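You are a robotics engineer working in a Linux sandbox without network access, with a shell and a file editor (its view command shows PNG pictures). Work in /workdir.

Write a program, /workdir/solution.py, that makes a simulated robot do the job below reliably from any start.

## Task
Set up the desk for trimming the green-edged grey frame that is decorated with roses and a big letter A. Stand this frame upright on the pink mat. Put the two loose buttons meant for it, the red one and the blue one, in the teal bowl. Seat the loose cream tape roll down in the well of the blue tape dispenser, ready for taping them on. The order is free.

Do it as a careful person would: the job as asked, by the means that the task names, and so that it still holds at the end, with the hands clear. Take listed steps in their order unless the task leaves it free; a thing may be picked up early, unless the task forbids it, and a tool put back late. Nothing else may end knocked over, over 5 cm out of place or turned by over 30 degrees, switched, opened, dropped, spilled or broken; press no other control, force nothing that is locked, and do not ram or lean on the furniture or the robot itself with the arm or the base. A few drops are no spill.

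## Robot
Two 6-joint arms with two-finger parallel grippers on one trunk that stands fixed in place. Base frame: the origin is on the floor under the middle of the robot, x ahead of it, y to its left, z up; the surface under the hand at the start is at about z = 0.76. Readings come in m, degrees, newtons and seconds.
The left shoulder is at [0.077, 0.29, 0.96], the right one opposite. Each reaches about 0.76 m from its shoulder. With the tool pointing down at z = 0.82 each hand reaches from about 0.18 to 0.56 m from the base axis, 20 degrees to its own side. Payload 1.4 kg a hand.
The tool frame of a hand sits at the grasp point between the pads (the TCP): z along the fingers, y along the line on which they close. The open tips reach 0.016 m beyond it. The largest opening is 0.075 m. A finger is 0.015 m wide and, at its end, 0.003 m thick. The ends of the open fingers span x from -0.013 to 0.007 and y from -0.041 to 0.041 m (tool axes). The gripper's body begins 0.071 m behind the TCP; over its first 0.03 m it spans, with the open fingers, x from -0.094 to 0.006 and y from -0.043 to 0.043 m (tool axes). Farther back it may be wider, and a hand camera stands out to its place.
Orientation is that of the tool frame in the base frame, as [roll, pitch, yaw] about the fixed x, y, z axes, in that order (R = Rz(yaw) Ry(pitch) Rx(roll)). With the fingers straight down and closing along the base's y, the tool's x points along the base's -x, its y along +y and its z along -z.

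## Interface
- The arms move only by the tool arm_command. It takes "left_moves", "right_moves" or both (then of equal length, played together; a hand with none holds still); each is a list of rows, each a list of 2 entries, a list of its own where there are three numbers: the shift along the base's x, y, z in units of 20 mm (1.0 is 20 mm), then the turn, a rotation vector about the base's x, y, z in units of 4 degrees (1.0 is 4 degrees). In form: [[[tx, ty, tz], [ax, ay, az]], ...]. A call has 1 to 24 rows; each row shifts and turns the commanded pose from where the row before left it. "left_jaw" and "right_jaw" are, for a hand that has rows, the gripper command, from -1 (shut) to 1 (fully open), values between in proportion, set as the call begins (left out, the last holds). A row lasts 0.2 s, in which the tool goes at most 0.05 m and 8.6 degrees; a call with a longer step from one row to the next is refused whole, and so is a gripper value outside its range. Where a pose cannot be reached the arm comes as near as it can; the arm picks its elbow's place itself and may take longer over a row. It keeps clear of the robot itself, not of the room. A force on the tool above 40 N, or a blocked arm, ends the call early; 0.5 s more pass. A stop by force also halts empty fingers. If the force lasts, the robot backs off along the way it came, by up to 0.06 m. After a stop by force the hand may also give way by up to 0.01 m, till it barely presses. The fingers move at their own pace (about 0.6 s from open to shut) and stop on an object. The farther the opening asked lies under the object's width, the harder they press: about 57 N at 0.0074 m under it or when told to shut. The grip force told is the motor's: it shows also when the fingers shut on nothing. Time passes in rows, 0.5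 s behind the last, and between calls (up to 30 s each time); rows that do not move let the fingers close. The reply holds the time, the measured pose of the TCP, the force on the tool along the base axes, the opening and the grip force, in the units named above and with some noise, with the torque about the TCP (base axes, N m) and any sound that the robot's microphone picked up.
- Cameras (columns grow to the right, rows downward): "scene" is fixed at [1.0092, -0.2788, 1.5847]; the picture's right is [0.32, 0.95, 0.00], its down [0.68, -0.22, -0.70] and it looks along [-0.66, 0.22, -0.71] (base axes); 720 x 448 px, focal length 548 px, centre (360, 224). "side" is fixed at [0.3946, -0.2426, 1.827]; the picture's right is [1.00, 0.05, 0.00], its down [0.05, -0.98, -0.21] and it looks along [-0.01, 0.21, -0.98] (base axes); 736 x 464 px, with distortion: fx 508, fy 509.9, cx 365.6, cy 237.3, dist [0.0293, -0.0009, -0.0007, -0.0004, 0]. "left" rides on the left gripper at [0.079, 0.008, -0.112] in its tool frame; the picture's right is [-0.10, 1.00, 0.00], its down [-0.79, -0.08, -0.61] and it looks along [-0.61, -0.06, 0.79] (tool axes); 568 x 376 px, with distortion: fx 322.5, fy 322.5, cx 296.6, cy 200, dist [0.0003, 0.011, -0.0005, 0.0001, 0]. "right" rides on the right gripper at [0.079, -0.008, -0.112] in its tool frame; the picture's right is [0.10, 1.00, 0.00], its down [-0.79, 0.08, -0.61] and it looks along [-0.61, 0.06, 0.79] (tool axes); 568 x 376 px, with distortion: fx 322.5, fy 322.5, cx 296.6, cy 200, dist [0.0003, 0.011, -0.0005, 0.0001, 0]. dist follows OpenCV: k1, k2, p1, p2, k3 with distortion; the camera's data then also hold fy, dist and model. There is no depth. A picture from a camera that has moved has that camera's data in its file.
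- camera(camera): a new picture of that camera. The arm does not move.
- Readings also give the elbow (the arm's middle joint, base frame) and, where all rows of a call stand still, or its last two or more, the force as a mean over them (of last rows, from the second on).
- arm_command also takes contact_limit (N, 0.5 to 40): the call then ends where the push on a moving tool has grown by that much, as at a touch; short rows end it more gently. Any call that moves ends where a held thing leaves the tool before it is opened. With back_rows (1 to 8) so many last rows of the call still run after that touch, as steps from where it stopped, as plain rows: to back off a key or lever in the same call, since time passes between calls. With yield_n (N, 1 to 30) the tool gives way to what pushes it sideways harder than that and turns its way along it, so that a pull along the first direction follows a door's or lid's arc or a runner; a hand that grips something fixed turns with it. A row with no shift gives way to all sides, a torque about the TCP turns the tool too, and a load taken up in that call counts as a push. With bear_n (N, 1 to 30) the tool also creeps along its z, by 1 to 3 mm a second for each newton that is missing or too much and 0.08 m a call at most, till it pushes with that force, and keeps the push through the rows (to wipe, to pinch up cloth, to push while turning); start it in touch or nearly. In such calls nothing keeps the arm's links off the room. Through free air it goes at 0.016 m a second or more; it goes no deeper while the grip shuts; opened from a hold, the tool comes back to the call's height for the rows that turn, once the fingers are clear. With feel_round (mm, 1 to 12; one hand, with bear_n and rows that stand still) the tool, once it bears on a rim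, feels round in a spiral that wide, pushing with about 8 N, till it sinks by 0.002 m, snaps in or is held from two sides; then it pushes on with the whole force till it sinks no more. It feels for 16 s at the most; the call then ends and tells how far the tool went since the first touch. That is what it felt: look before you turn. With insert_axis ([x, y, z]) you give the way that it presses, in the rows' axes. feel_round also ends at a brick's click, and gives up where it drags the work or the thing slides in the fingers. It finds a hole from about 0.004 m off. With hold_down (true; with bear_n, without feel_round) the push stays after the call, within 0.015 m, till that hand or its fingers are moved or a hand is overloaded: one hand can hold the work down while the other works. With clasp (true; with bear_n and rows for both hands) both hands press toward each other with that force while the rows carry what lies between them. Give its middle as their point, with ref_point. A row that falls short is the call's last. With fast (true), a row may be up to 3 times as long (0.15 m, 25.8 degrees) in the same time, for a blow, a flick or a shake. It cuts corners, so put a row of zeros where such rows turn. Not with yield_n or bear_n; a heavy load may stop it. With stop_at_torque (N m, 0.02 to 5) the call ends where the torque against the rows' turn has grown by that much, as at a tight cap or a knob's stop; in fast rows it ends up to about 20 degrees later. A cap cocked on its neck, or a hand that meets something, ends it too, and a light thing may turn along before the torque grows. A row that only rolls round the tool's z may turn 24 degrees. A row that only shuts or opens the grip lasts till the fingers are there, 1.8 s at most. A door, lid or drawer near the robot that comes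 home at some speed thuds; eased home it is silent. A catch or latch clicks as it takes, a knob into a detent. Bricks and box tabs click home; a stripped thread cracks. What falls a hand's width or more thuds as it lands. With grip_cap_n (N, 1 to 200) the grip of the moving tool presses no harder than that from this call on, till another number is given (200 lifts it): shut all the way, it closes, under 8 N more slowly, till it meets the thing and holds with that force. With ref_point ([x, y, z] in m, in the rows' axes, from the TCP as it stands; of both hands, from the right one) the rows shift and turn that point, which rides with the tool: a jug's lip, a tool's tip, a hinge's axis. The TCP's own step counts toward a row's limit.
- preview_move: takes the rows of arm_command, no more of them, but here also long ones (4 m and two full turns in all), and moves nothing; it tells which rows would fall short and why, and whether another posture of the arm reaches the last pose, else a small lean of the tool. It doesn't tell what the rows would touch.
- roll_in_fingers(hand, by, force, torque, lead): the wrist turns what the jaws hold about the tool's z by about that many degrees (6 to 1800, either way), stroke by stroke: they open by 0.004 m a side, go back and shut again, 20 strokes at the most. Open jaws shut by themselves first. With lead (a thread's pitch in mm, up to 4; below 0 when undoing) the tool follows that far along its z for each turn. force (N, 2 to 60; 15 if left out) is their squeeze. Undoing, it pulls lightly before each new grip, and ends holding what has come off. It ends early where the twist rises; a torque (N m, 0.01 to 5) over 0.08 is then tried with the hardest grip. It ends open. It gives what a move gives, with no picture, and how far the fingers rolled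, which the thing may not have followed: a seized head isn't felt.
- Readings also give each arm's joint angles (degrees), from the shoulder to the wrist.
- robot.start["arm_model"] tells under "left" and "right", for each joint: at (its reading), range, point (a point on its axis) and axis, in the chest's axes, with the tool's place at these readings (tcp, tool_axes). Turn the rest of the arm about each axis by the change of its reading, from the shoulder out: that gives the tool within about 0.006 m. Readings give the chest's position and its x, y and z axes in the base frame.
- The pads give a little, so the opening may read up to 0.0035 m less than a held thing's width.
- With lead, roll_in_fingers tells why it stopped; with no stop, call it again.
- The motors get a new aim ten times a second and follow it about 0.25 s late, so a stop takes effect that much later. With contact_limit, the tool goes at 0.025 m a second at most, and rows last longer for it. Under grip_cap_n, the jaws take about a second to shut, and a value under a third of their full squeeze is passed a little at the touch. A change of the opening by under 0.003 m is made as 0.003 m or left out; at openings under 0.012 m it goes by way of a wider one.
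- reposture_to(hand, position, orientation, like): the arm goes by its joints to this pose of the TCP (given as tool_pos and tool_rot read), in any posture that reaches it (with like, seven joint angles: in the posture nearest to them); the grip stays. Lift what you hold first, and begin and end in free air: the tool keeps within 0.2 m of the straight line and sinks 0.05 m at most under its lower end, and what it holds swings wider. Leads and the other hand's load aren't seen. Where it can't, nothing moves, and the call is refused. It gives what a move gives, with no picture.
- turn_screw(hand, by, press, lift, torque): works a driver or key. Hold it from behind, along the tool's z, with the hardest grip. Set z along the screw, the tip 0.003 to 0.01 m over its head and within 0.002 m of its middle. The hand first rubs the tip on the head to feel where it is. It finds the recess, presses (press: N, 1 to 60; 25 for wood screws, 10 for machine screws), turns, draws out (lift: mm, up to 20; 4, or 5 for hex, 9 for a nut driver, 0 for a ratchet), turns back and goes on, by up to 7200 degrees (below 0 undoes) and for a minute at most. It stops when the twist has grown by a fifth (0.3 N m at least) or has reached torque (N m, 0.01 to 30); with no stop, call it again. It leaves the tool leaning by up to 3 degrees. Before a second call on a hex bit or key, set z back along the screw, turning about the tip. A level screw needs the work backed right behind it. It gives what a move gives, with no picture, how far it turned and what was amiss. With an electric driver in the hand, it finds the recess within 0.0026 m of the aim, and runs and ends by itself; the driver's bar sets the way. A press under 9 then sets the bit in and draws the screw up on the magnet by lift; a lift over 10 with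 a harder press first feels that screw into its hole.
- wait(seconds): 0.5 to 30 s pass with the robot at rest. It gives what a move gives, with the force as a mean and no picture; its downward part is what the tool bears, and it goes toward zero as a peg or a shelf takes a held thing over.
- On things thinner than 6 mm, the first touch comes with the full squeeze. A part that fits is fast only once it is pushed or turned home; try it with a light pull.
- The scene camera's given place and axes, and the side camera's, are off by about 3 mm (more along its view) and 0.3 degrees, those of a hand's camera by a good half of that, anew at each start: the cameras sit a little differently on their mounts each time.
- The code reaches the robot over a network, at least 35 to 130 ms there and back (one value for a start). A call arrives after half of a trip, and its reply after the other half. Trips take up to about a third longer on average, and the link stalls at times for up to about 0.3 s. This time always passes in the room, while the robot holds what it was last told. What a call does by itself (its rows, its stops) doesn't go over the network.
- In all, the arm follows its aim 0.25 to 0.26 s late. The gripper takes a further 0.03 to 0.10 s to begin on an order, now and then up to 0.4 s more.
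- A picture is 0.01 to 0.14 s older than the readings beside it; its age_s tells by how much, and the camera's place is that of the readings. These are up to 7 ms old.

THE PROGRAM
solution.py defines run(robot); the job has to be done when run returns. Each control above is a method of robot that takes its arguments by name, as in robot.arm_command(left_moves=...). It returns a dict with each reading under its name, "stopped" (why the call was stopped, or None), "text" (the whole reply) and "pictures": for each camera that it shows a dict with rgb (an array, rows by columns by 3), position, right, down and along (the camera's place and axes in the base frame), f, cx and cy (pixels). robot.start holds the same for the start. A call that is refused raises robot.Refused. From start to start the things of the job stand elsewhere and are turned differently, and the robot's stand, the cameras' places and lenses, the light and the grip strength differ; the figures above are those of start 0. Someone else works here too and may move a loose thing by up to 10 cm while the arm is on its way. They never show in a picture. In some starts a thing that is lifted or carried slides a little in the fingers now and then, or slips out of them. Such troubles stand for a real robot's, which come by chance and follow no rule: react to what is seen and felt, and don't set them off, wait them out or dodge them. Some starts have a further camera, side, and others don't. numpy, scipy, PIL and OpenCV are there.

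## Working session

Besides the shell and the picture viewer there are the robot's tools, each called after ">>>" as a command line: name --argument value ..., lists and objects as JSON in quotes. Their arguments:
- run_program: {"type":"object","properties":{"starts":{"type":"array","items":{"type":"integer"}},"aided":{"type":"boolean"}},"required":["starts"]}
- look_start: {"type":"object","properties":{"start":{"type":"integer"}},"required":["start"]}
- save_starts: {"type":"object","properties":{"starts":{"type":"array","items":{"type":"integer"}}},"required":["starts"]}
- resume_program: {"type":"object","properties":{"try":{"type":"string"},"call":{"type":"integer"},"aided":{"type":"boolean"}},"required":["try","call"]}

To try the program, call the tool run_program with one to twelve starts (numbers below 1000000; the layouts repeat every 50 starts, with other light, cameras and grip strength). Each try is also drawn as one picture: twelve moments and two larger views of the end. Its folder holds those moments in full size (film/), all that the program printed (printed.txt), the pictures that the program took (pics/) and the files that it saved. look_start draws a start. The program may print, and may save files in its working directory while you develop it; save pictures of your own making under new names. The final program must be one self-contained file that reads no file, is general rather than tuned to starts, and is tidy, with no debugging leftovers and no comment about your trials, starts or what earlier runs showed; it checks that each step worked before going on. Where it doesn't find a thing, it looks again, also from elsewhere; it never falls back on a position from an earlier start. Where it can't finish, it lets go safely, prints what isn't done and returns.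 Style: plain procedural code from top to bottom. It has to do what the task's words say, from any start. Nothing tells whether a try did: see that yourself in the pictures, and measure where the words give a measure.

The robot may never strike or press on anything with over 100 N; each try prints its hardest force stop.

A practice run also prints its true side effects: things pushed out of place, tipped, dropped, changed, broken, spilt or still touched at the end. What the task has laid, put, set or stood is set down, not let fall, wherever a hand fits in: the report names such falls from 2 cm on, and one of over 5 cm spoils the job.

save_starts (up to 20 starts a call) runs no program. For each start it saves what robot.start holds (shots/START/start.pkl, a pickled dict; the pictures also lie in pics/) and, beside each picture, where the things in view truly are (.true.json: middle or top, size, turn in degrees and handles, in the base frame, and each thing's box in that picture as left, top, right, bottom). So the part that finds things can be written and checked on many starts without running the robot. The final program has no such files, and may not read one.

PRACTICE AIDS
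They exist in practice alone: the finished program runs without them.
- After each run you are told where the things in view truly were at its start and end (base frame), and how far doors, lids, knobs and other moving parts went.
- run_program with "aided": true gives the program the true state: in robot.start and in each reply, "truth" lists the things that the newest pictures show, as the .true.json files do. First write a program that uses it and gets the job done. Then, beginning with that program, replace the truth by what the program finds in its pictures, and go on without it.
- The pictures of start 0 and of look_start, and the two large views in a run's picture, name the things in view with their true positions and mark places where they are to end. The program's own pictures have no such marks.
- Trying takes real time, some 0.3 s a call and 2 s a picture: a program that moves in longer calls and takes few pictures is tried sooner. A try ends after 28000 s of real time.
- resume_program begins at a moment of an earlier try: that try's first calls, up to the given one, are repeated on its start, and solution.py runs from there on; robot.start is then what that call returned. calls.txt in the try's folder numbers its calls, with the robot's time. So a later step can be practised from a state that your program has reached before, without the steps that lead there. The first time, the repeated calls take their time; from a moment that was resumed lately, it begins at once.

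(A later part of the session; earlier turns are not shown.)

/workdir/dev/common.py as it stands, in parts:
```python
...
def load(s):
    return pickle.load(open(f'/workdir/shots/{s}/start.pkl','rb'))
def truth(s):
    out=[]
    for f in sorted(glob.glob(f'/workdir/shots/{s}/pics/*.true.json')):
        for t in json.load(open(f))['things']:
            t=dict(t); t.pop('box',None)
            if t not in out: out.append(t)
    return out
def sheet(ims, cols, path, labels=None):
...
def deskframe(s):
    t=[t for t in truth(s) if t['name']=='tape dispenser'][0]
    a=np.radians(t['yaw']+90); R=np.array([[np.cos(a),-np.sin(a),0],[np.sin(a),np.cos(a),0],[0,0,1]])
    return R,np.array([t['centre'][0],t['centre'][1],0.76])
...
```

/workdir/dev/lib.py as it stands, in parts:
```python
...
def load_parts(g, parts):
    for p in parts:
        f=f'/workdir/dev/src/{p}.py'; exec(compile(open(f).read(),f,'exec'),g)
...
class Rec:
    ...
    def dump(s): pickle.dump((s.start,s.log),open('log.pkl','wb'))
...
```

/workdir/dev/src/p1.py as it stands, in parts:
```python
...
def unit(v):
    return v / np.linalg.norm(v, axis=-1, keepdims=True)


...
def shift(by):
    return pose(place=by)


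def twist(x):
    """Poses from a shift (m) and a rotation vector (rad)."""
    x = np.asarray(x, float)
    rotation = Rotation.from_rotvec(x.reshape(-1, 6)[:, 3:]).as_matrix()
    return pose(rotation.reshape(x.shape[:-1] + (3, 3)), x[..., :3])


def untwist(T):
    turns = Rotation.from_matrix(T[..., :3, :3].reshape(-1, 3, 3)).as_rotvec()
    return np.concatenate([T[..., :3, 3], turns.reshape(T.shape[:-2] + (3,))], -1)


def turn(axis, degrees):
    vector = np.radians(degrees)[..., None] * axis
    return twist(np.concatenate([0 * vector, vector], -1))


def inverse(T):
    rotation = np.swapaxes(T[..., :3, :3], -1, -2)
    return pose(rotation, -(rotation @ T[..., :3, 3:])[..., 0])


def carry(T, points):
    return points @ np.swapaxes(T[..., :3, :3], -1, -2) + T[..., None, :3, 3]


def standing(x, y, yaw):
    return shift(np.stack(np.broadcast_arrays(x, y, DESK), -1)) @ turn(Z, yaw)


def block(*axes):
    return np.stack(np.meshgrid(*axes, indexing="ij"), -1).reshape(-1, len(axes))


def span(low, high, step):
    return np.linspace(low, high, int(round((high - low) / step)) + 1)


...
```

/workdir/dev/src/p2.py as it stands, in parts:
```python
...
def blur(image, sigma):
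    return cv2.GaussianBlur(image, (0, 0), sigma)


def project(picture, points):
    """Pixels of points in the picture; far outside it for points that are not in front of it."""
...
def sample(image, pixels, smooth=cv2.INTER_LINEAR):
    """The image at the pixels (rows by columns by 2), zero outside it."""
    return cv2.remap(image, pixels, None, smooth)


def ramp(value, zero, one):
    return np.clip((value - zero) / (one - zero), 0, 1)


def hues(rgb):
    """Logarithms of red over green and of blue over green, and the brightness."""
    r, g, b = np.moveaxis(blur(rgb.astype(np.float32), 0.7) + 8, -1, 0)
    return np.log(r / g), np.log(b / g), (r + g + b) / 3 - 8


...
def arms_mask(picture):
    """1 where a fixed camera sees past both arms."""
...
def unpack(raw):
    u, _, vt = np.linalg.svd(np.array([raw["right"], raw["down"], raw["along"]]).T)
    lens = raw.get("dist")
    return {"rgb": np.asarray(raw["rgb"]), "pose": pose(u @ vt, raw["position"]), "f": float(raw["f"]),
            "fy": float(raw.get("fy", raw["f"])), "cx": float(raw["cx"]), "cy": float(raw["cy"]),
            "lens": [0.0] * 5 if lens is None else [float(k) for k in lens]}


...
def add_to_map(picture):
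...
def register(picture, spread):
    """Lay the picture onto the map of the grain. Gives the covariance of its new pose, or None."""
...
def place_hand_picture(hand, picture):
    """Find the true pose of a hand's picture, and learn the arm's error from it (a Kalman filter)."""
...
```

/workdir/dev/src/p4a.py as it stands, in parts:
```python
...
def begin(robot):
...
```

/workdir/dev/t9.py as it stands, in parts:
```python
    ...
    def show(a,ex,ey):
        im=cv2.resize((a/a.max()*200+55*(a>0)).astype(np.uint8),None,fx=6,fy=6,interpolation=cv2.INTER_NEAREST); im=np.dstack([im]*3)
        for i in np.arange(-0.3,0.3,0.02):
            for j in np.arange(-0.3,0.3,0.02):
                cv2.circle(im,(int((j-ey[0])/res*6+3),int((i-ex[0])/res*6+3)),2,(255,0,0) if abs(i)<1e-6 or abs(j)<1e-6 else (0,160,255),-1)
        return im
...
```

View /workdir/tmp/s.png

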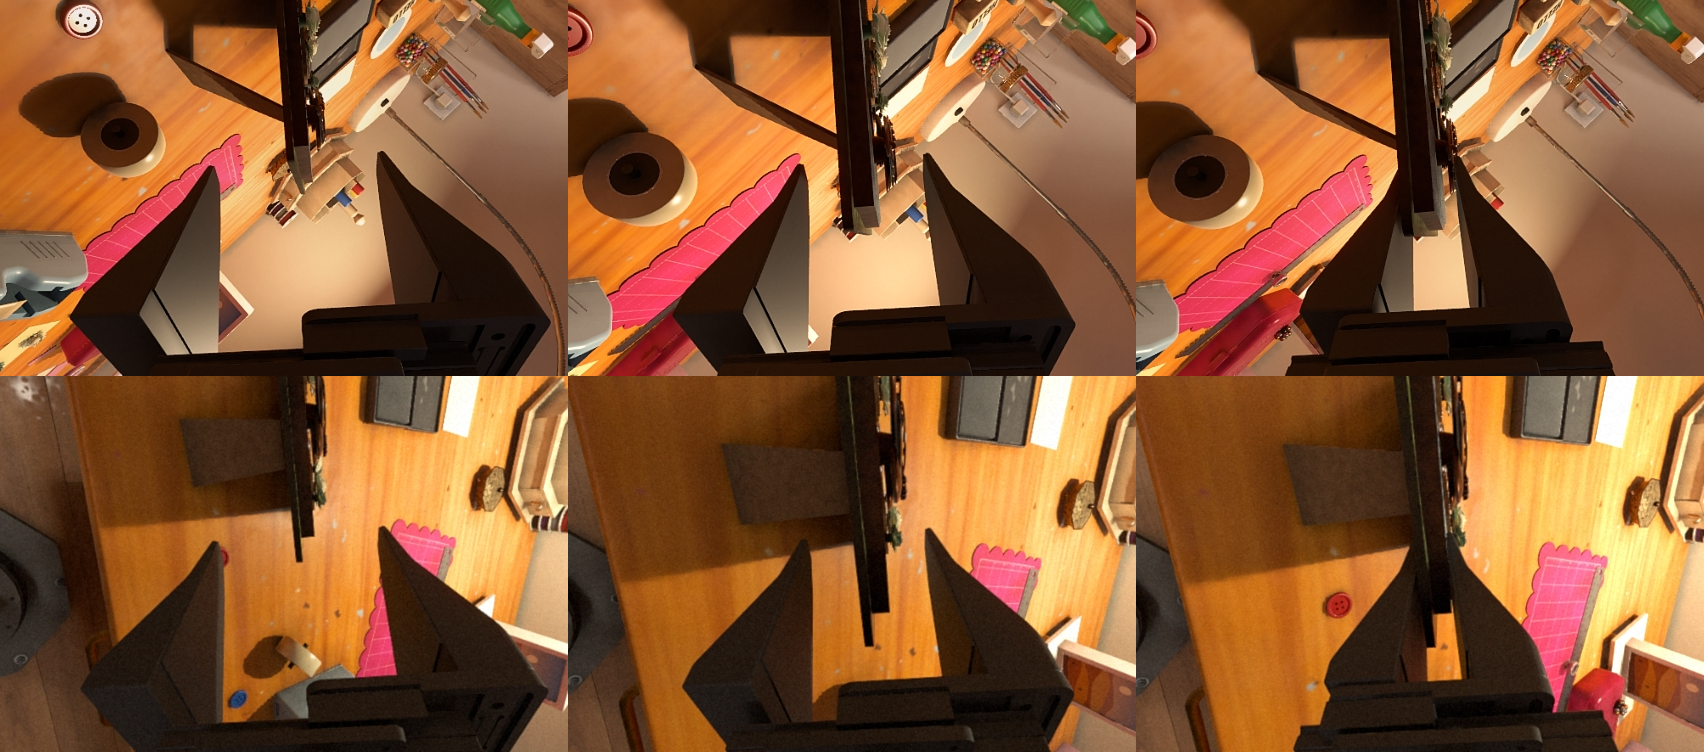

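```bash
cd /workdir/dev; cat > src/p3.py <<'EOF'
# ---------------------------------------------------------------- what the things look like

COLOURS = {
    "red": lambda a, b, light: ramp(a, 0.7, 1.0) * ramp(b + 0.45 * a, -0.35, -0.1),
    "blue": lambda a, b, light: ramp(b - 0.5 * a, -0.1, 0.2) * ramp(a, 0.35, 0.15),
    "teal": lambda a, b, light: ramp(a, 0.12, -0.03) * ramp(b, -0.5, -0.3) * ramp(b + a, 0.05, -0.1) * ramp(light, 15, 35),
    "pink": lambda a, b, light: ramp(a, 0.08, 0.2) * ramp(b, -0.05, 0.04) * ramp(light, 40, 70),
    "pale": lambda a, b, light: ramp(a, 0.22, 0.06) * ramp(b, -0.35, -0.15) * ramp(light, 50, 100),
    "grey": lambda a, b, light: ramp(np.abs(a - 0.1), 0.3, 0.15) * ramp(b, -0.5, -0.3) * ramp(light, 250, 220),
    "green": lambda a, b, light: ramp(a, 0.35, 0.2) * ramp(b, -0.15, -0.3) * ramp(light, 190, 140),
    "cream": lambda a, b, light: ramp(a, 0.5, 0.3) * ramp(b, -0.7, -0.45) * ramp(b, 0.03, -0.03) * ramp(light, 60, 110),
    "brown": lambda a, b, light: ramp(a, 0.1, 0.3) * ramp(b, -0.05, -0.2) * ramp(light, 130, 80),
    "dark": lambda a, b, light: ramp(light, 90, 45) * ramp(b, -0.9, -0.55),
    "wood": lambda a, b, light: ramp(a, 0.0, 0.1) * ramp(b + 0.7 * a, -0.12, -0.27) * ramp(light, 20, 35),
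}


def ring(radius, count, height=0.0):
    angles = (np.arange(count) + 0.5) * 2 * np.pi / count
    return np.stack([radius * np.cos(angles), radius * np.sin(angles), np.full(count, height)], 1)


def spots(colour, weight, points, facing=Z, least=0.1):
    """Points that show a colour (or, with a weight below 0, don't) to an eye that they face."""
    points = np.asarray(points, float)
    return colour, weight / len(points), points, np.broadcast_to(facing, points.shape), least


def edges(points, along, facing, least=-0.15, most=2.0, weight=1.0):
    """Rows of point, direction, normal, the range of the cosine to the eye in which it shows, and weight."""
    return np.column_stack([points, np.broadcast_to(along, points.shape), np.broadcast_to(unit(facing), points.shape),
                            np.tile([least, most, weight], (len(points), 1))])


def straight(start, end, facing, step=0.005, **options):
    start, end = np.array(start, float), np.array(end, float)
    count = max(1, round(np.linalg.norm(end - start) / step))
    return edges(start + (np.arange(count)[:, None] + 0.5) / count * (end - start), unit(end - start), facing, **options)


def button_model(colour):
    return {"spots": [spots(colour, 1, np.vstack([ring(0.004, 3, 0.004), ring(0.008, 7, 0.004)])),
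                      spots(colour, -1, ring(0.018, 10))],
            "edges": edges(ring(0.011, 16, 0.003), np.cross(Z, ring(1, 16)), Z),
            "body": np.vstack([ring(0.011, 12, 0.004), [0.004 * Z]]), "step": 0.006, "yaws": [0.0], "enough": 0.5}


def bowl_model():
    wall = [ring(radius, 60, height) for radius, height in
            [(0.012, 0.008), (0.024, 0.009), (0.034, 0.013), (0.043, 0.021), (0.05, 0.032), (0.055, 0.042), (0.058, 0.046)]]
    return {"spots": [spots("teal", 1, np.vstack([ring(0.02, 6, 0.046), ring(0.042, 14, 0.046)])),
                      spots("teal", -1, ring(0.075, 16, 0.046))],
            "edges": edges(ring(0.0565, 40, 0.046), np.cross(Z, ring(1, 40)), Z),
            "body": np.vstack(wall), "step": 0.012, "yaws": [0.0], "enough": 0.5}


ROLL_RADIUS, ROLL_WIDTH = 0.0255, 0.019


def roll_model():
    """The origin is on the desk under the roll; its axle runs along x."""
    centre, out, half = ROLL_RADIUS * Z, ring(1, 24)[:, [2, 0, 1]], ROLL_WIDTH / 2
    upper, around = out[out[:, 2] > 0.3], np.cross(X, out)
    marks = [spots("cream", 1, centre + ROLL_RADIUS * upper + x * X, upper) for x in (-0.005, 0.005)]
    marks.append(spots("cream", -1, ring(0.042, 10, ROLL_RADIUS)))
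    lines = [edges(centre + ROLL_RADIUS * normals + x * X, X, normals, -0.09, 0.09)
             for normals in [ring(1, 36)[:, [2, 0, 1]]] for x in (-0.006, 0, 0.006)]
    for side in (-X, X):
        marks.append(spots("dark", 0.5, centre + 0.008 * out[::4] + half * side, side, 0.25))
        marks.append(spots("dark", 0.15, [centre + 0.014 * side], side, -0.2))
        lines.append(edges(centre + ROLL_RADIUS * out + half * side, around, out + side))
        lines.append(edges(centre + 0.0125 * out[::2] + half * side, around[::2], side, 0.2))
        lines.append(edges(centre + 0.0025 * out[::2] + 0.0135 * side, X, out[::2], -0.26, 0.26, 0.7))
    body = [centre + radius * out + x * X for x in (-half, half) for radius in (ROLL_RADIUS, 0.018)]
    return {"spots": marks, "edges": np.vstack(lines), "step": 0.008, "yaws": np.arange(0.0, 180, 30), "enough": 0.5,
            "body": np.vstack(body + [centre + ROLL_RADIUS * out, [centre - 0.0165 * X, centre + 0.0165 * X]])}


WALL_TOP, SEAT = 0.055, 0.0365


def dispenser_model():
    """The origin is on the desk under the middle of the axle's slots; x points away from the cutter."""
    marks = [spots("pale", 1, block([-0.014, 0.008, 0.018, 0.028], [-0.018, 0.018], [WALL_TOP])),
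             spots("pale", 0.6, block([0.036, 0.044], [-0.012, 0, 0.012], [0.049])),
             spots("pale", 0.5, block([-0.057, -0.04], [-0.018, 0.018], [0.047])),
             spots("dark", 0.8, block([-0.014, -0.002, 0.01, 0.02], [-0.005, 0.005], [0.052])),
             spots("cream", 0.4, block([-0.05, -0.04, -0.03], [0.0], [0.0565])),
             spots("pale", -1, block([-0.05, -0.02, 0.01, 0.04], [-0.048, 0.048], [0.04]))]
    lines = [straight((0.029, -0.011, 0.053), (0.029, 0.011, 0.053), Z),
             straight((-0.0237, -0.009, 0.0565), (-0.0237, 0.009, 0.0565), Z)]
    for s in (-1, 1):
        lines += [straight((x0, s * 0.012, WALL_TOP), (x1, s * 0.012, WALL_TOP), Z)
                  for x0, x1 in [(-0.016, -0.004), (0.004, 0.026)]]
        lines += [straight((x, s * 0.012, WALL_TOP), (x, s * 0.0175, WALL_TOP), Z, 0.002) for x in (-0.0032, 0.0032)]
        lines += [straight((-0.003, s * 0.0175, WALL_TOP), (0.003, s * 0.0175, WALL_TOP), Z, 0.003),
                  straight((-0.058, s * 0.0095, 0.0565), (-0.025, s * 0.0095, 0.0565), Z, 0.008),
                  straight((-0.016, s * 0.024, 0.054), (0.03, s * 0.024, 0.054), Z + s * Y, 0.008),
                  straight((-0.058, s * 0.0275, 0.002), (0.043, s * 0.0275, 0.002), s * Y, 0.015, least=0.1)]
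    body = block(span(-0.065, 0.05, 0.005), span(-0.026, 0.026, 0.0052), [0.01, 0.025, 0.04, WALL_TOP])
    return {"spots": marks, "edges": np.vstack(lines), "body": body, "step": 0.01, "yaws": np.arange(0.0, 360, 20),
            "enough": 0.5}


# The frame's board, in the frame's own axes: x across it, y up its slope, z out of its decorated face.
BOARD = shift([0, -0.047, 0]) @ turn(X, 51.0)
FEET = np.array([(-0.069, -0.047, 0), (0, -0.047, 0), (0.069, -0.047, 0), (-0.023, 0.062, 0), (0.023, 0.062, 0)])


def frame_model():
    """The origin is on the desk under the frame's middle; its strut stands toward y."""
    across, up, face = BOARD[:3, :3].T
    heights = span(0.02, 0.16, 0.028)
    marks = [spots("grey", 1, carry(BOARD, block([-0.047, 0.05], [0.1, 0.12, 0.14], [0.011])), face, 0.2),
             spots("grey", 0.6, carry(BOARD, block(span(-0.04, 0.04, 0.02), [0.155], [0.011])), face, 0.2),
             spots("green", 0.7, carry(BOARD, block([-0.064, 0.064], heights, [0.004])), face, 0.2),
             spots("brown", 0.8, carry(BOARD, block([-0.012, 0.012], [0.05, 0.08, 0.11], [0.012])), face, 0.2),
             spots("wood", -1, carry(BOARD, block([-0.05, 0.05], heights, [0.006])), face, -0.1),
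             spots("brown", 1.5, carry(BOARD, block([-0.055, 0, 0.055], heights[1:], [0.0])), -face, 0.15),
             spots("brown", 0.5, [(0, 0.052, 0.02), (0, 0.045, 0.04)], Y, 0.15),
             spots("wood", 1, carry(BOARD, block([-0.09, 0.09], heights[1:], [0.0])), Z, -1)]
    lines = []
    for half, top, depth, least in [(0.069, 0.172, 0.002, -2), (0.058, 0.163, 0.011, 0.1)]:
        corners = carry(BOARD, np.array([(-half, 0.005, depth), (-half, top, depth), (half, top, depth), (half, 0.005, depth)]))
        lines += [straight(a, b, face, 0.012, least=least) for a, b in zip(corners, corners[1:])]
    lines.append(straight((-0.069, -0.05, 0.002), (0.069, -0.05, 0.002), face, 0.015, least=0.1))
    lines += [straight((s * 0.0225, 0.061, 0), (s * 0.019, 0.043, 0.05), Y, 0.012, least=0.0) for s in (-1, 1)]
    lines.append(straight((-0.022, 0.061, 0), (0.022, 0.061, 0), Y, 0.012, least=0.0))
    board = [block(span(-0.069, 0.069, 0.01), span(0, 0.172, 0.01), [0.0]),
             block(span(-0.058, 0.058, 0.01), span(0.003, 0.163, 0.01), [0.011]),
             block(span(-0.05, 0.04, 0.01), span(0.015, 0.145, 0.01), [0.025])]
    strut = [(x, 0.061 - 0.033 * t, 0.09 * t) for x in span(-0.022, 0.022, 0.011) for t in span(0, 1, 0.1)]
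    return {"spots": marks, "edges": np.vstack(lines), "body": np.vstack([carry(BOARD, np.vstack(board)), strut]),
            "step": 0.018, "yaws": np.arange(0.0, 360, 20), "enough": 0.5}


MODELS = {"frame": frame_model(), "dispenser": dispenser_model(), "bowl": bowl_model(), "roll": roll_model(),
          "red button": button_model("red"), "blue button": button_model("blue")}


# ---------------------------------------------------------------- finding things

def colour_map(picture, colour):
    if colour not in picture:
        picture[colour] = (255 * COLOURS[colour](*hues(picture["rgb"])) * picture["open"]).astype(np.uint8)
    return picture[colour]


def edge_map(picture, level):
    """Strength and doubled direction of the picture's edges, widened more at each level."""
    if ("edges", level) not in picture:
        image = np.log(blur(picture["rgb"].astype(np.float32), 0.8) + 25)
        image = np.dstack([0.6 * image.mean(-1), image[..., 0] - image[..., 1], image[..., 2] - image[..., 1]])
        down, right = np.gradient(image, axis=(0, 1))
        xx, yy, xy = (right**2).sum(-1), (down**2).sum(-1), (right * down).sum(-1)
        field = np.dstack([xx - yy, 2 * xy]) / (1.5 * blur(xx + yy, 2) + 0.025**2)[..., None]
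        field = blur(field * picture["open"][..., None], 0.7 * 2**level) * [1, 1.35, 2.2, 3.5][level]
        picture["edges", level] = (1000 * field).astype(np.int16)
    return picture["edges", level]


def judge(model, pictures, T, detail=None):
    """How well the model fits the pictures at each of the poses T, and in how many pictures it would show.

    Colours always count; edges count too if detail gives the length (m) to which they are to fit.
    """
    colour, colour_seen, edge, edge_seen = np.zeros((4, len(T)))
    for picture in pictures:
        eye = carry(inverse(T), picture["pose"][None, :3, 3])[:, 0]
        distance = np.linalg.norm(eye, axis=1, keepdims=True)

        def cosine(points, normals):
            return (eye @ normals.T - (points * normals).sum(1)) / distance

        found, shown, due = np.zeros((3, len(T)))
        for name, weight, points, normals, least in model["spots"]:
            pixels, facing = project(picture, carry(T, points)), cosine(points, normals) > least
            found += weight * (sample(colour_map(picture, name), pixels) * facing).sum(1) / 255
            shown += max(weight, 0) * (sample(picture["open"], pixels) * facing).sum(1)
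            due += max(weight, 0) * facing.sum(1)
        colour, colour_seen = colour + found / (due + 1e-6), colour_seen + shown / (due + 1e-6)
        if detail is not None and shown.any():
            points, along, normals, limits = np.split(model["edges"], 4, axis=1)
            pixels = project(picture, carry(T, points))
            dx, dy = np.moveaxis(project(picture, carry(T, points + 0.001 * along)) - pixels, -1, 0)
            length, facing = np.hypot(dx, dy) + 1e-6, cosine(points, normals)
            weight = length * limits[:, 2] * (facing > limits[:, 0]) * (facing < limits[:, 1])
            weight /= weight.sum(1, keepdims=True) + 1e-6
            level = int(np.clip(np.log2(detail * picture["f"] / distance.mean() / 1.2) + 0.5, 0, 3))
            field = sample(edge_map(picture, level), pixels) / 1000
            edge += (weight * (field[..., 0] * (dy**2 - dx**2) - field[..., 1] * 2 * dx * dy) / length**2).sum(1)
            edge_seen += (weight * sample(picture["open"], pixels)).sum(1)
    return colour / (colour_seen + 0.25) + edge / (edge_seen + 0.25), colour_seen


def refine(model, pictures, T, spread, rounds=8):
    """Climb from the pose T to the best fit nearby; spread is a twist in the thing's own axes."""
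    mean, spread = np.zeros(6), np.asarray(spread, float)
    scale, size = spread, np.abs(model["body"][:, :2]).max()
    for _ in range(rounds):
        twists = mean + scale * rng.normal(size=(80, 6))
        detail = max(scale[:3].max(), 0.5 * size * scale[3:].max())
        scores = judge(model, pictures, T @ twist(twists), detail)[0]
        best = twists[np.argsort(-scores + 0.003 * ((twists / (spread + 1e-9)) ** 2).sum(1))[:10]]
        scale = 0.35 * scale + 0.65 * np.sqrt(best.var(0) + 0.5 * (best.mean(0) - mean) ** 2)
        mean = best.mean(0)
    T = T @ twist(mean)
    return T, judge(model, pictures, T[None], 0.0015)[0][0]


def search(name, pictures, around=(0.47, 0.0), reach=(0.32, 0.52), keep=6):
    """The likeliest poses of a thing that stands on the desk within reach of a place, with their scores."""
    model = MODELS[name]
    step, yaws = model["step"], model["yaws"]
    tries = block(*[middle + span(-r, r, step) for middle, r in zip(around, reach)], yaws)
    scores = np.concatenate([judge(model, pictures, standing(*tries[i:i + 4000].T))[0]
                             for i in range(0, len(tries), 4000)])
    tries = tries[np.argsort(-scores)[:600]]
    tries = tries[np.argsort(-judge(model, pictures, standing(*tries.T), 0.5 * step)[0])]
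    spread, results = [0.6 * step, 0.6 * step, 0, 0, 0, 0.2 * (len(yaws) > 1)], []
    while len(tries) and len(results) < keep:
        results.append(refine(model, pictures, standing(*tries[0]), spread))
        apart = np.abs(tries - tries[0])
        tries = tries[(np.hypot(apart[:, 0], apart[:, 1]) > 2.2 * step) | (np.abs(apart[:, 2] - 180) < 140)]
    return sorted(results, key=lambda result: -result[1])


EOF
cat > mkviews.py <<'EOF'
from lib import *; import common as C
load_parts(globals(),['p1','p2','p4a'])
import types
for s in map(int,sys.argv[1:]):
    d=C.load(s); begin(types.SimpleNamespace(start=d)); V={}
    p=unpack(d['pictures']['scene']); p['open']=arms_mask(p); add_to_map(p); V['scene']=p
    p=unpack(d['pictures']['side']); p['open']=arms_mask(p); ok=register(p,np.array([0.006]*3+[0.01]*3)) is not None; V['side']=p; out=f"{s} side {ok} {p['quality']:.2f}"
    for h in SIDE:
        p=unpack(d['pictures'][h]); place_hand_picture(h,p); V[h]=p; out+=f" | {h} {p['placed']} q={p['quality']:.2f} a={p['area']*1e4:.0f} chi={p.get('chi',-1):.0f}"
    print(out); pickle.dump(V,open(f'/workdir/tmp/views{s}.pkl','wb'))
EOF
export OMP_NUM_THREADS=1; (python3 mkviews.py $(seq 0 19) > /tmp/a.txt & python3 mkviews.py $(seq 20 39) > /tmp/b.txt; wait); cat /tmp/a.txt /tmp/b.txt | awk '{printf "%s:%s %s %s %s/%s %s %s%s", $1,$4,$8,$9,$10,$14,$15,$16, (NR%2?"   ||  ":"\n")}'; grep -c False /tmp/a.txt /tmp/b.txt
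```

```text
0:0.76 q=0.71 a=1436 chi=4/q=0.73 a=1606 chi=1   ||  1:0.72 q=0.49 a=789 chi=2/q=0.83 a=1773 chi=4
2:0.80 q=0.66 a=1743 chi=6/q=0.77 a=1276 chi=3   ||  3:0.69 q=0.71 a=1087 chi=2/q=0.63 a=987 chi=0
4:0.58 q=0.44 a=396 chi=4/q=0.77 a=1498 chi=6   ||  5:0.70 q=0.64 a=410 chi=1/q=0.75 a=1485 chi=5
6:0.60 q=0.24 a=385 chi=2/q=0.71 a=1235 chi=3   ||  7:0.65 q=0.70 a=1072 chi=2/q=0.74 a=959 chi=1
8:0.61 q=0.60 a=726 chi=3/q=0.40 a=565 chi=2   ||  9:0.59 q=0.54 a=963 chi=17/q=0.61 a=1374 chi=6
10:0.76 q=0.56 a=402 chi=2/q=0.80 a=1614 chi=14   ||  11:0.80 q=0.65 a=1104 chi=14/q=0.51 a=880 chi=1
12:0.67 q=0.37 a=245 chi=3/q=0.63 a=1351 chi=1   ||  13:0.68 q=0.74 a=1548 chi=2/q=0.85 a=1542 chi=2
14:0.74 q=0.45 a=778 chi=1/q=0.77 a=1244 chi=2   ||  15:0.69 q=0.72 a=1174 chi=5/q=0.84 a=795 chi=11
16:0.65 q=0.50 a=854 chi=1/q=0.76 a=1248 chi=9   ||  17:0.54 q=0.45 a=703 chi=3/q=0.48 a=962 chi=2
18:0.74 q=0.73 a=1305 chi=3/q=0.84 a=1103 chi=2   ||  19:0.64 q=0.48 a=355 chi=2/q=0.69 a=1150 chi=3
20:0.71 q=0.75 a=1445 chi=3/q=0.75 a=1099 chi=5   ||  21:0.65 q=0.69 a=1155 chi=7/q=0.82 a=1425 chi=1
22:0.58 q=0.55 a=1066 chi=1/q=0.79 a=1385 chi=1   ||  23:0.48 q=0.52 a=909 chi=1/q=0.38 a=780 chi=3
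24:0.68 q=0.66 a=1042 chi=5/q=0.79 a=1539 chi=0   ||  25:0.71 q=0.65 a=1198 chi=1/q=0.84 a=1335 chi=6
26:0.68 q=0.65 a=1378 chi=1/q=0.84 a=1468 chi=4   ||  27:0.68 q=0.53 a=950 chi=5/q=0.77 a=1349 chi=2
28:0.65 q=0.65 a=1254 chi=1/q=0.74 a=1387 chi=1   ||  29:0.68 q=0.58 a=931 chi=2/q=0.91 a=1157 chi=2
30:0.73 q=0.60 a=1169 chi=4/q=0.75 a=1121 chi=1   ||  31:0.68 q=0.68 a=1480 chi=2/q=0.69 a=1569 chi=2
32:0.70 q=0.46 a=418 chi=3/q=0.86 a=1642 chi=3   ||  33:0.53 q=0.54 a=1076 chi=3/q=0.65 a=1200 chi=4
34:0.68 q=0.67 a=1491 chi=2/q=0.84 a=1533 chi=3   ||  35:0.65 q=0.63 a=1232 chi=4/q=0.72 a=1370 chi=4
36:0.76 q=0.74 a=1291 chi=3/q=0.89 a=1168 chi=6   ||  37:0.66 q=0.58 a=1074 chi=3/q=0.86 a=1676 chi=0
38:0.51 q=0.61 a=1046 chi=3/q=0.41 a=708 chi=8   ||  39:0.68 q=0.62 a=289 chi=2/q=0.68 a=1120 chi=7
/tmp/a.txt:0
/tmp/b.txt:0
```

```bash
cd /workdir/dev; cat > ev.py <<'EOF'
from lib import *; import common as C
load_parts(globals(),['p1','p2','p3','p4a'])
def truths(T,red=None):
    N={t['name']:t for t in T}; out={}
    for n,k in (('frame','decorated letter frame'),('bowl','bead bowl'),('roll','tape roll')):
        if k in N: out[n]=standing(*N[k]['centre'][:2],N[k]['yaw'])
    if 'tape dispenser' in N: k=N['tape dispenser']; out['dispenser']=standing(*k['centre'][:2],k['yaw']+90)@shift(0.007*X)
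    bs=sorted([t for t in T if t['name']=='button'],key=lambda t:-t['centre'][1])
    if len(bs)>=2: out['red button'],out['blue button']=[standing(*b['centre'][:2],0.) for b in (bs[0],bs[-1])]
    return out
def err(n,T,G):
    d=(T[:2,3]-G[:2,3])*1e3; a=np.degrees(untwist(inverse(G)@T)[5])
    if n=='roll': a=(a+90)%180-90
    if 'bowl' in n or 'button' in n: a=0
    return np.r_[d,a]
def draw(p,n,T,col=(0,255,255),im=None,k=1):
    im=cv2.resize(p['rgb'],None,fx=k,fy=k,interpolation=cv2.INTER_CUBIC) if im is None else im
    E=MODELS[n]['edges']; eye=carry(inverse(T),p['pose'][None,:3,3])[0]; c=((eye-E[:,:3])*E[:,6:9]).sum(1)/np.linalg.norm(eye); E=E[(c>E[:,9])&(c<E[:,10])]
    for u in project(p,carry(T,E[:,:3])): cv2.circle(im,tuple(np.rint((u+0.5)*k-0.5).astype(int).tolist()),1,col,-1)
    return im
def crop(p,n,T,size=240,G=None,half=None):
    B=carry(T,MODELS[n]['body']); u=project(p,B); c=(u.max(0)+u.min(0))/2; r=half or max(12,(u.max(0)-u.min(0)).max()*0.65); k=size/2/r
    q=dict(p); q['f']=p['f']*k; q['fy']=p['fy']*k; q['cx']=(p['cx']-c[0]+r)*k; q['cy']=(p['cy']-c[1]+r)*k
    q['rgb']=cv2.warpAffine(p['rgb'],np.array([[k,0,(r-c[0])*k],[0,k,(r-c[1])*k]]),(size,size),flags=cv2.INTER_CUBIC)
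    im=draw(q,n,T)
    return im if G is None else draw(q,n,G,(255,0,255),im)
if __name__=='__main__':
    cams=sys.argv[1].split(','); names=[n for n in MODELS if sys.argv[2]=='all' or n.split()[0] in sys.argv[2].split(',')]
    for s in map(int,sys.argv[3:]):
        V=pickle.load(open(f'/workdir/tmp/views{s}.pkl','rb')); P=[V[c] for c in cams]; G=truths(C.truth(s)); t=time.time(); R={}
        for n in names:
            r=search(n,P); e=err(n,r[0][0],G[n]); bad=[sc for T,sc in r if np.abs(err(n,T,G[n])/[20,20,15]).max()>1]
            R[n]=(e,r[0][1],max(bad+[0]),r[0][0],G[n])
        pickle.dump((R,time.time()-t),open(f'/workdir/tmp/det{s}.pkl','wb'))
EOF
cat > evs.py <<'EOF'
from lib import *
D=[pickle.load(open(f'/workdir/tmp/det{s}.pkl','rb')) for s in range(40)]; print('time',np.mean([d[1] for d in D])); D=[d[0] for d in D]
off=np.array([np.median([v[0][:2] for v in d.values() if np.abs(v[0][:2]).max()<20] or [[0,0]],0) for d in D]) if len(D[0])>3 else np.load('/workdir/tmp/off.npy'); np.save('/workdir/tmp/off.npy',off)
for n in D[0]:
    E=np.array([d[n][0] for d in D]); E[:,:2]-=off; sc=np.array([d[n][1] for d in D]); alt=np.array([d[n][2] for d in D]); ok=(np.abs(E)<[12,12,12]).all(1)
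    Eo=np.array([np.r_[d[n][4][:2,:2].T@e[:2],e[2]] for d,e in zip(D,E)])
    print(n,'mean',Eo[ok].mean(0).round(1),'sd',Eo[ok].std(0).round(1),'max',np.abs(Eo[ok]).max(0).round(1),'score',np.percentile(sc[ok],[0,10,50]).round(2),'alt',np.percentile(alt,[50,90,100]).round(2),'bad',[(int(s),round(sc[s],2).item()) for s in np.nonzero(~ok)[0]])
EOF
cat > evr.sh <<'EOF'
export OMP_NUM_THREADS=1; cd /workdir/dev; python3 ev.py $1 $2 $(seq 0 19) & python3 ev.py $1 $2 $(seq 20 39); wait; python3 evs.py
EOF
time bash evr.sh scene,left,right all
```

```text
time 3.4438814401626585
frame mean [ 0.9 -1.5  0.7] sd [2.2 2.6 2.2] max [ 6.6 10.5  9.2] score [0.88 1.03 1.19] alt [0.88 0.97 1.22] bad [(7, 0.86), (10, 0.91), (29, 1.22)]
dispenser mean [0.8 0.2 0.1] sd [0.7 0.5 0.4] max [2.4 2.  1.5] score [0.92 1.11 1.31] alt [0.89 1.01 1.06] bad []
bowl mean [0.3 0.4 0. ] sd [1.5 1.8 0. ] max [3.6 4.5 0. ] score [1.42 1.53 1.62] alt [0.63 0.77 0.9 ] bad []
roll mean [-0.1  0.3 -0. ] sd [0.6 0.8 1.8] max [1.6 3.  6. ] score [0.99 1.11 1.28] alt [0.89 1.   1.07] bad [(16, 0.9), (27, 0.9)]
red button mean [-0.5 -0.1  0. ] sd [0.6 0.7 0. ] max [2.4 2.1 0. ] score [1.   1.25 1.44] alt [0.86 1.   1.59] bad [(16, 1.44), (17, 1.59), (19, 0.94), (23, 1.3), (31, 0.96)]
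blue button mean [-0.1  0.   0. ] sd [0.6 0.6 0. ] max [1.7 1.5 0. ] score [1.26 1.44 1.62] alt [0.48 0.65 1.61] bad [(16, 1.26), (17, 1.61), (23, 1.51)]
real	1m10.054s
user	2m14.895s
sys	0m0.469s
```

```bash
cd /workdir/dev; cat > evv.py <<'EOF'
from ev import *
ims=[];lab=[]
for a in sys.argv[1:]:
    n,s=a.split(':'); n=[m for m in MODELS if m.startswith(n)][0]
    V=pickle.load(open(f'/workdir/tmp/views{s}.pkl','rb')); e,sc,alt,T,G=pickle.load(open(f'/workdir/tmp/det{s}.pkl','rb'))[0][n]; P=[V[c] for c in ('scene','left','right')]
    G2,s2=refine(MODELS[n],P,G,[.003,.003,0,0,0,.03]); print(a,e.round(),round(sc,2),'truth',round(s2,2),[ (judge(MODELS[n],[p],G2[None])[0][0].round(2).item(),judge(MODELS[n],[p],G2[None],0.0015)[0][0].round(2).item()) for p in P],T[:2,3])
    for TT in (T,G2):
        for p in P: ims.append(crop(p,n,TT,200)); lab.append(a)
C.sheet(ims,6,'/workdir/tmp/s.png',lab)
EOF
python3 evv.py frame:7 frame:10 frame:29 roll:16 roll:27 red:19 red:31
```

```text
frame:7 [-43.  -5.   1.] 0.86 truth 0.77 [(0.06, 0.54), (0.28, 0.55), (0.46, 0.88)] [0.366 0.2  ]
frame:10 [-18.  30. -32.] 0.91 truth 0.88 [(0.35, 0.76), (0.35, 0.57), (0.33, 0.65)] [0.427 0.271]
frame:29 [-96. -49. -72.] 1.22 truth 1.05 [(0.72, 1.17), (0.26, 0.69), (0.0, 0.0)] [0.299 0.116]
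roll:16 [ 120. -298.   53.] 0.9 truth 0.8 [(0.66, 1.1), (0.33, 0.53), (-0.64, -0.43)] [ 0.662 -0.287]
roll:27 [303. -97.  72.] 0.9 truth 0.83 [(0.54, 0.97), (0.28, 0.44), (0.2, 0.62)] [0.74  0.039]
red:19 [ 322. -200.    0.] 0.94 truth 0.76 [(0.71, 1.38), (0.02, -0.02), (0.0, 0.0)] [ 0.792 -0.058]
red:31 [ 367. -117.    0.] 0.96 truth 0.9 [(0.03, 0.76), (0.52, 0.87), (0.0, 0.0)] [ 0.767 -0.122]
```

View /workdir/tmp/s.png

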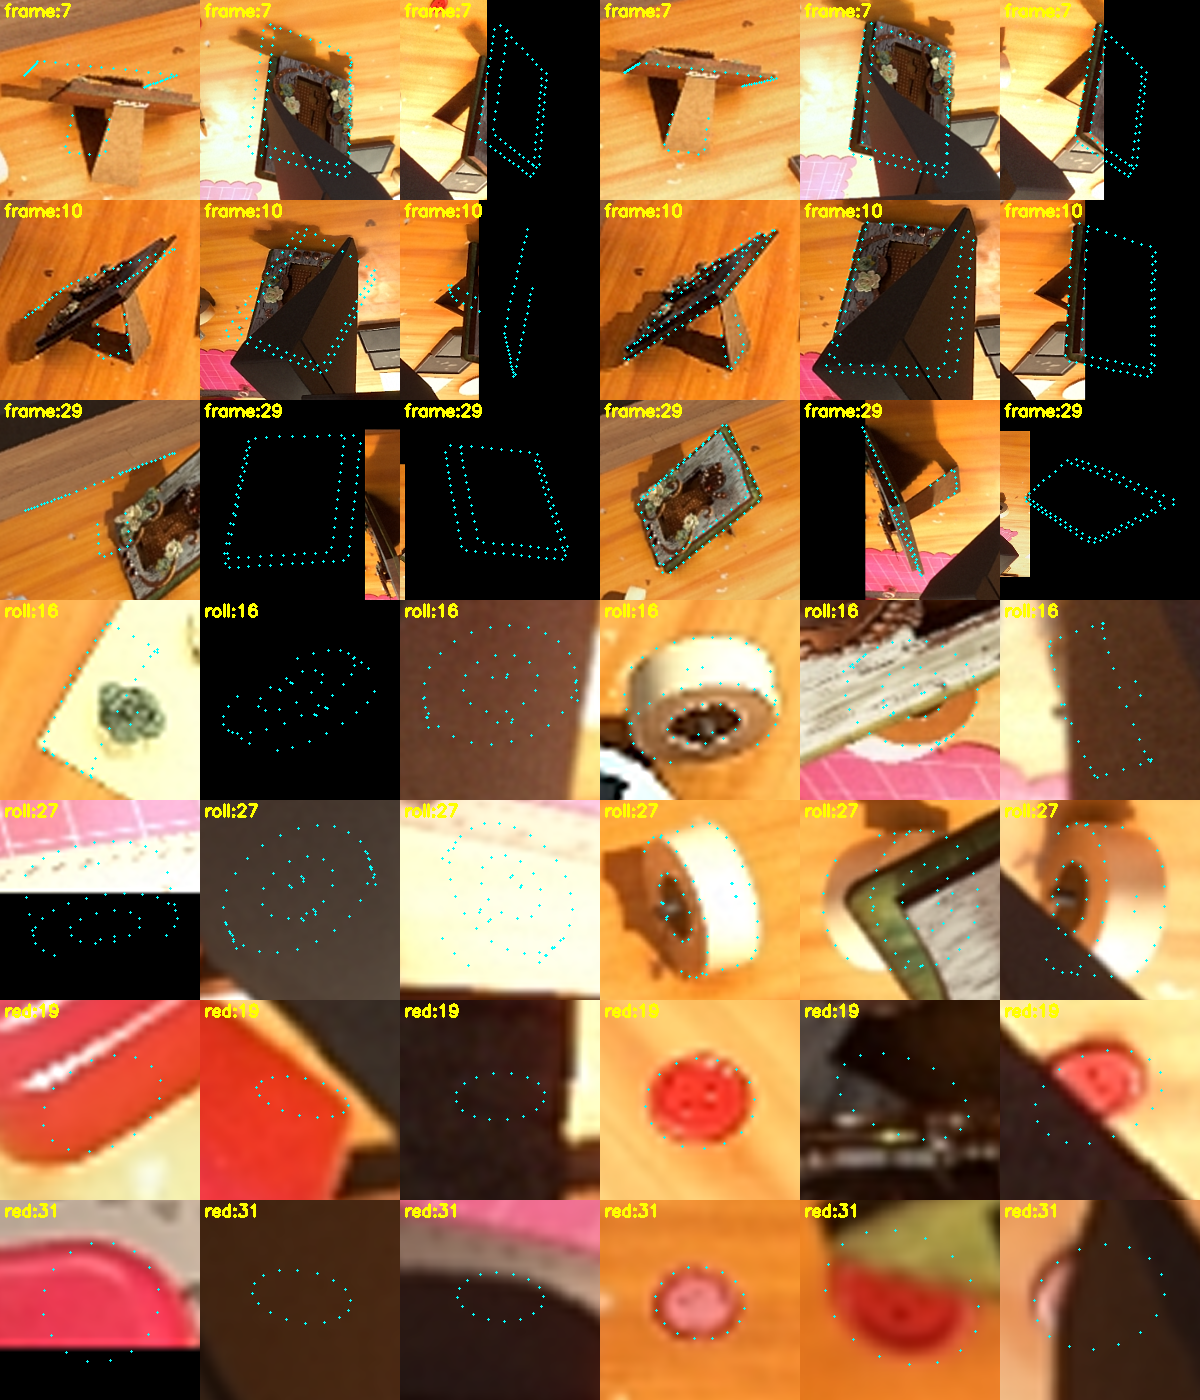

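```bash
cd /workdir/dev; cat > t21.py <<'EOF'
from ev import *
off=np.load('/workdir/tmp/off.npy')
B=BOARD; I=np.eye(4)
# name, frame, start, end, axis1, axis2
EDG=[('frame',B,(-0.069,0.02,0),(-0.069,0.16,0),X,Z),('frame',B,(0.069,0.02,0),(0.069,0.16,0),X,Z),('frame',B,(-0.05,0.172,0),(0.05,0.172,0),Y,Z),('frame',B,(-0.05,0.0,0),(0.05,0.0,0),Y,Z),
('frame',I,(-0.018,0.061,0),(0.018,0.061,0),Y,Z),('frame',I,(0.0225,0.059,0.005),(0.019,0.043,0.05),X,Y),('frame',I,(-0.0225,0.059,0.005),(-0.019,0.043,0.05),X,Y),
('dispenser',I,(0.006,0.018,0.055),(0.024,0.018,0.055),Y,Z),('dispenser',I,(0.006,-0.018,0.055),(0.024,-0.018,0.055),Y,Z),('dispenser',I,(0.029,-0.009,0.05),(0.029,0.009,0.05),X,Z),('dispenser',I,(-0.024,-0.008,0.055),(-0.024,0.008,0.055),X,Z),('dispenser',I,(0.05,-0.015,0.01),(0.05,0.015,0.01),X,Z),('dispenser',I,(-0.06,-0.008,0.055),(-0.06,0.008,0.055),X,Z),('dispenser',I,(-0.05,0.027,0.005),(0.03,0.027,0.005),Y,Z)]
g=span(-0.018,0.018,0.001); O=block(g[::-1],g); acc=np.zeros((len(EDG),len(O))); cnt=acc*0
for s in range(40):
    V=pickle.load(open(f'/workdir/tmp/views{s}.pkl','rb')); G=truths(C.truth(s))
    for p in V.values():
        for k,(n,F,a,b,e1,e2) in enumerate(EDG):
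            T=shift(np.r_[off[s]/1e3,0])@G[n]@F; pts=np.linspace(a,b,10)+(O[:,1:]*e1+O[:,:1]*e2)[:,None]; t=unit(np.subtract(b,a))
            u=project(p,carry(T,pts.reshape(-1,3)).reshape(pts.shape)); d=project(p,carry(T,(pts+0.001*t).reshape(-1,3)).reshape(pts.shape))-u; dx,dy=d[...,0],d[...,1]
            f=sample(edge_map(p,0),u)/1000; acc[k]+=((f[...,0]*(dy**2-dx**2)-2*f[...,1]*dx*dy)/(dx**2+dy**2+1e-9)).sum(1); cnt[k]+=sample(p['open'],u).sum(1)
ims=[]
for k in range(len(EDG)):
    m=(acc[k]/cnt[k]).reshape(len(g),-1); pk=(m==ndimage.maximum_filter(m,5))&(m>0.7*m.max())
    print(k,EDG[k][0],EDG[k][2],[(round(g[j]*1e3),round(g[::-1][i]*1e3),round(m[i,j].item(),2)) for i,j in zip(*np.nonzero(pk))])
    im=cv2.applyColorMap(cv2.resize((np.clip(m/0.6,0,1)*255).astype(np.uint8),None,fx=5,fy=5,interpolation=0),cv2.COLORMAP_JET)[...,::-1].copy(); cv2.circle(im,(92,92),2,(255,255,255),-1); ims.append(im)
C.sheet(ims,7,'/workdir/tmp/s.png',list(range(len(EDG))))
EOF
python3 t21.py
```

```text
0 frame (-0.069, 0.02, 0) [(12, 12, 0.51), (0, 4, 0.63)]
1 frame (0.069, 0.02, 0) [(-6, 12, 0.56), (-1, 3, 0.62)]
2 frame (-0.05, 0.172, 0) [(-8, 12, 0.61), (-3, 1, 0.71)]
3 frame (-0.05, 0.0, 0) [(-1, 13, 0.54)]
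4 frame (-0.018, 0.061, 0) [(2, 1, 0.37)]
5 frame (0.0225, 0.059, 0.005) [(-2, 1, 0.23)]
6 frame (-0.0225, 0.059, 0.005) [(-6, 0, 0.23)]
7 dispenser (0.006, 0.018, 0.055) [(-6, 0, 1.01), (6, -2, 0.79)]
8 dispenser (0.006, -0.018, 0.055) [(7, 0, 0.91), (-5, -1, 0.98)]
9 dispenser (0.029, -0.009, 0.05) [(0, 4, 0.97)]
10 dispenser (-0.024, -0.008, 0.055) [(2, 1, 0.83)]
11 dispenser (0.05, -0.015, 0.01) [(2, 18, 0.49), (3, -6, 0.61)]
12 dispenser (-0.06, -0.008, 0.055) [(-8, 2, 0.95)]
13 dispenser (-0.05, 0.027, 0.005) [(1, -2, 0.62)]
```

View /workdir/tmp/s.png

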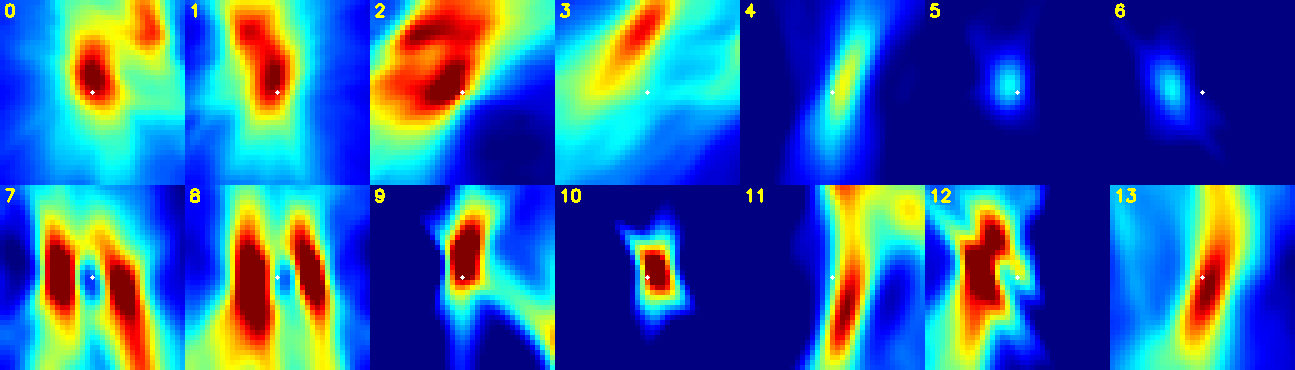

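```bash
cd /workdir/dev; python3 - <<'EOF'
s=open('src/p3.py').read()
a=s.index("    lines = []\n    for half, top"); b=s.index("    board = [block(span(-0.069")
s=s[:a]+'''    lines = []
    for left, right, top, depth, least in [(-0.069, 0.068, 0.17, 0.003, -2), (-0.057, 0.062, 0.164, 0.012, 0.1)]:
        corners = carry(BOARD, np.array([(left, 0.01, depth), (left, top, depth), (right, top, depth), (right, 0.01, depth)]))
        lines += [straight(a, b, face, 0.012, least=least) for a, b in zip(corners, corners[1:])]
    lines.append(straight(*carry(BOARD, block([-0.055, 0.06], [-0.001], [0.012])), face, 0.015, least=0.1))
    corners = [(-0.024, 0.044, 0.05), (-0.029, 0.063, 0), (0.021, 0.063, 0), (0.017, 0.044, 0.05)]
    lines += [straight(a, b, Y + 0.3 * Z, 0.008, least=0.0) for a, b in zip(corners, corners[1:])]
'''+s[b:]
s=s.replace("(-0.023, 0.062, 0), (0.023, 0.062, 0)])","(-0.029, 0.063, 0), (0.021, 0.063, 0)])").replace("strut = [(x, 0.061 - 0.033 * t, 0.09 * t) for x in span(-0.022, 0.022, 0.011)","strut = [(x, 0.063 - 0.035 * t, 0.09 * t) for x in span(-0.029, 0.021, 0.01)")
s=s.replace("straight((-0.0237, -0.009, 0.0565), (-0.0237, 0.009, 0.0565), Z)]","straight((-0.023, -0.009, 0.0565), (-0.023, 0.009, 0.0565), Z),\n             straight((-0.068, -0.01, 0.056), (-0.068, 0.01, 0.056), Z)]")
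s=s.replace("span(-0.065, 0.05, 0.005), span(-0.026","span(-0.068, 0.052, 0.005), span(-0.026")
s=s.replace('''            found += weight * (sample(colour_map(picture, name), pixels) * facing).sum(1) / 255
            shown += max(weight, 0) * (sample(picture["open"], pixels) * facing).sum(1)
            due += max(weight, 0) * facing.sum(1)
        colour, colour_seen = colour + found / (due + 1e-6), colour_seen + shown / (due + 1e-6)
''','''            found += weight * (sample(colour_map(picture, name), pixels) * facing).sum(1) / 255
            shown += abs(weight) * (sample(picture["open"], pixels) * facing).sum(1)
            due += abs(weight) * facing.sum(1)
            best += max(weight, 0) * facing.sum(1)
        shown /= due + 1e-6
        colour, colour_seen = colour + shown * found / (best + 1e-6), colour_seen + shown**2
''').replace("found, shown, due = np.zeros((3, len(T)))","found, shown, due, best = np.zeros((4, len(T)))")
s=s.replace('''            edge += (weight * (field[..., 0] * (dy**2 - dx**2) - field[..., 1] * 2 * dx * dy) / length**2).sum(1)
            edge_seen += (weight * sample(picture["open"], pixels)).sum(1)
    return colour / (colour_seen + 0.25) + edge / (edge_seen + 0.25), colour_seen''','''            edge += (weight * (field[..., 0] * (dy**2 - dx**2) - field[..., 1] * 2 * dx * dy) / length**2).sum(1)
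            edge_seen += (weight * sample(picture["open"], pixels)).sum(1)
    return colour / (colour_seen + 0.4) + 1.3 * edge / (edge_seen + 0.4), colour_seen''')
s=s.replace("reach=(0.32, 0.52)","reach=(0.3, 0.52)").replace("around=(0.47, 0.0)","around=(0.45, 0.0)")
open('src/p3.py','w').write(s)
s=open('ev.py').read()
s=s.replace("    return out\n","    return out\n",1).replace("G=truths(C.truth(s)); t=time.time(); R={}","G=truths(C.truth(s)); t=time.time(); R={}\n        if s in (16,17,23): G['red button'],G['blue button']=G['blue button'],G['red button']")
open('ev.py','w').write(s)
EOF
bash evr.sh scene,left,right all; bash evr.sh scene,side,left,right all
```

```text
time 3.421315598487854
frame mean [ 0.9 -0.4  0.9] sd [2.2 1.6 2.2] max [ 6.9  5.4 11.2] score [0.86 1.14 1.33] alt [0.8  0.89 0.96] bad [(7, 0.89), (10, 0.89)]
dispenser mean [0.6 0.1 0. ] sd [0.6 0.4 0.4] max [1.8 0.9 1.3] score [1.05 1.22 1.44] alt [0.94 1.04 1.09] bad []
bowl mean [0.3 0.4 0. ] sd [1.5 1.8 0. ] max [3.7 3.8 0. ] score [1.48 1.58 1.69] alt [0.61 0.76 0.92] bad []
roll mean [-0.1  0.3  0.1] sd [0.8 0.7 1.9] max [3.2 2.3 6. ] score [0.9  1.13 1.4 ] alt [0.82 0.95 1.05] bad []
red button mean [-0.4 -0.2  0. ] sd [0.6 0.7 0. ] max [2.3 2.1 0. ] score [0.81 1.24 1.56] alt [0.82 0.94 1.03] bad []
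blue button mean [-0.1 -0.1  0. ] sd [0.6 0.6 0. ] max [1.7 1.4 0. ] score [1.27 1.57 1.75] alt [0.52 0.64 0.72] bad []
time 4.587326693534851
frame mean [ 0.4 -0.5  0.4] sd [1.7 1.2 1.2] max [5.5 3.1 5.1] score [1.04 1.23 1.42] alt [0.74 0.84 0.94] bad []
dispenser mean [ 0.5  0.1 -0. ] sd [0.5 0.4 0.4] max [1.6 1.  1.7] score [1.27 1.37 1.55] alt [1.   1.07 1.12] bad []
bowl mean [0.2 0.5 0. ] sd [1.4 1.9 0. ] max [3.  3.8 0. ] score [1.69 1.72 1.83] alt [0.55 0.69 0.81] bad []
roll mean [-0.1  0.3 -0.1] sd [0.6 0.6 1. ] max [2.8 1.7 2.7] score [1.01 1.26 1.45] alt [0.89 1.03 1.21] bad []
red button mean [-0.4 -0.2  0. ] sd [0.6 0.6 0. ] max [2.3 2.1 0. ] score [1.1  1.44 1.61] alt [0.82 0.89 0.99] bad []
blue button mean [-0.2 -0.   0. ] sd [0.6 0.6 0. ] max [1.4 1.7 0. ] score [1.35 1.64 1.82] alt [0.51 0.58 0.64] bad []
```

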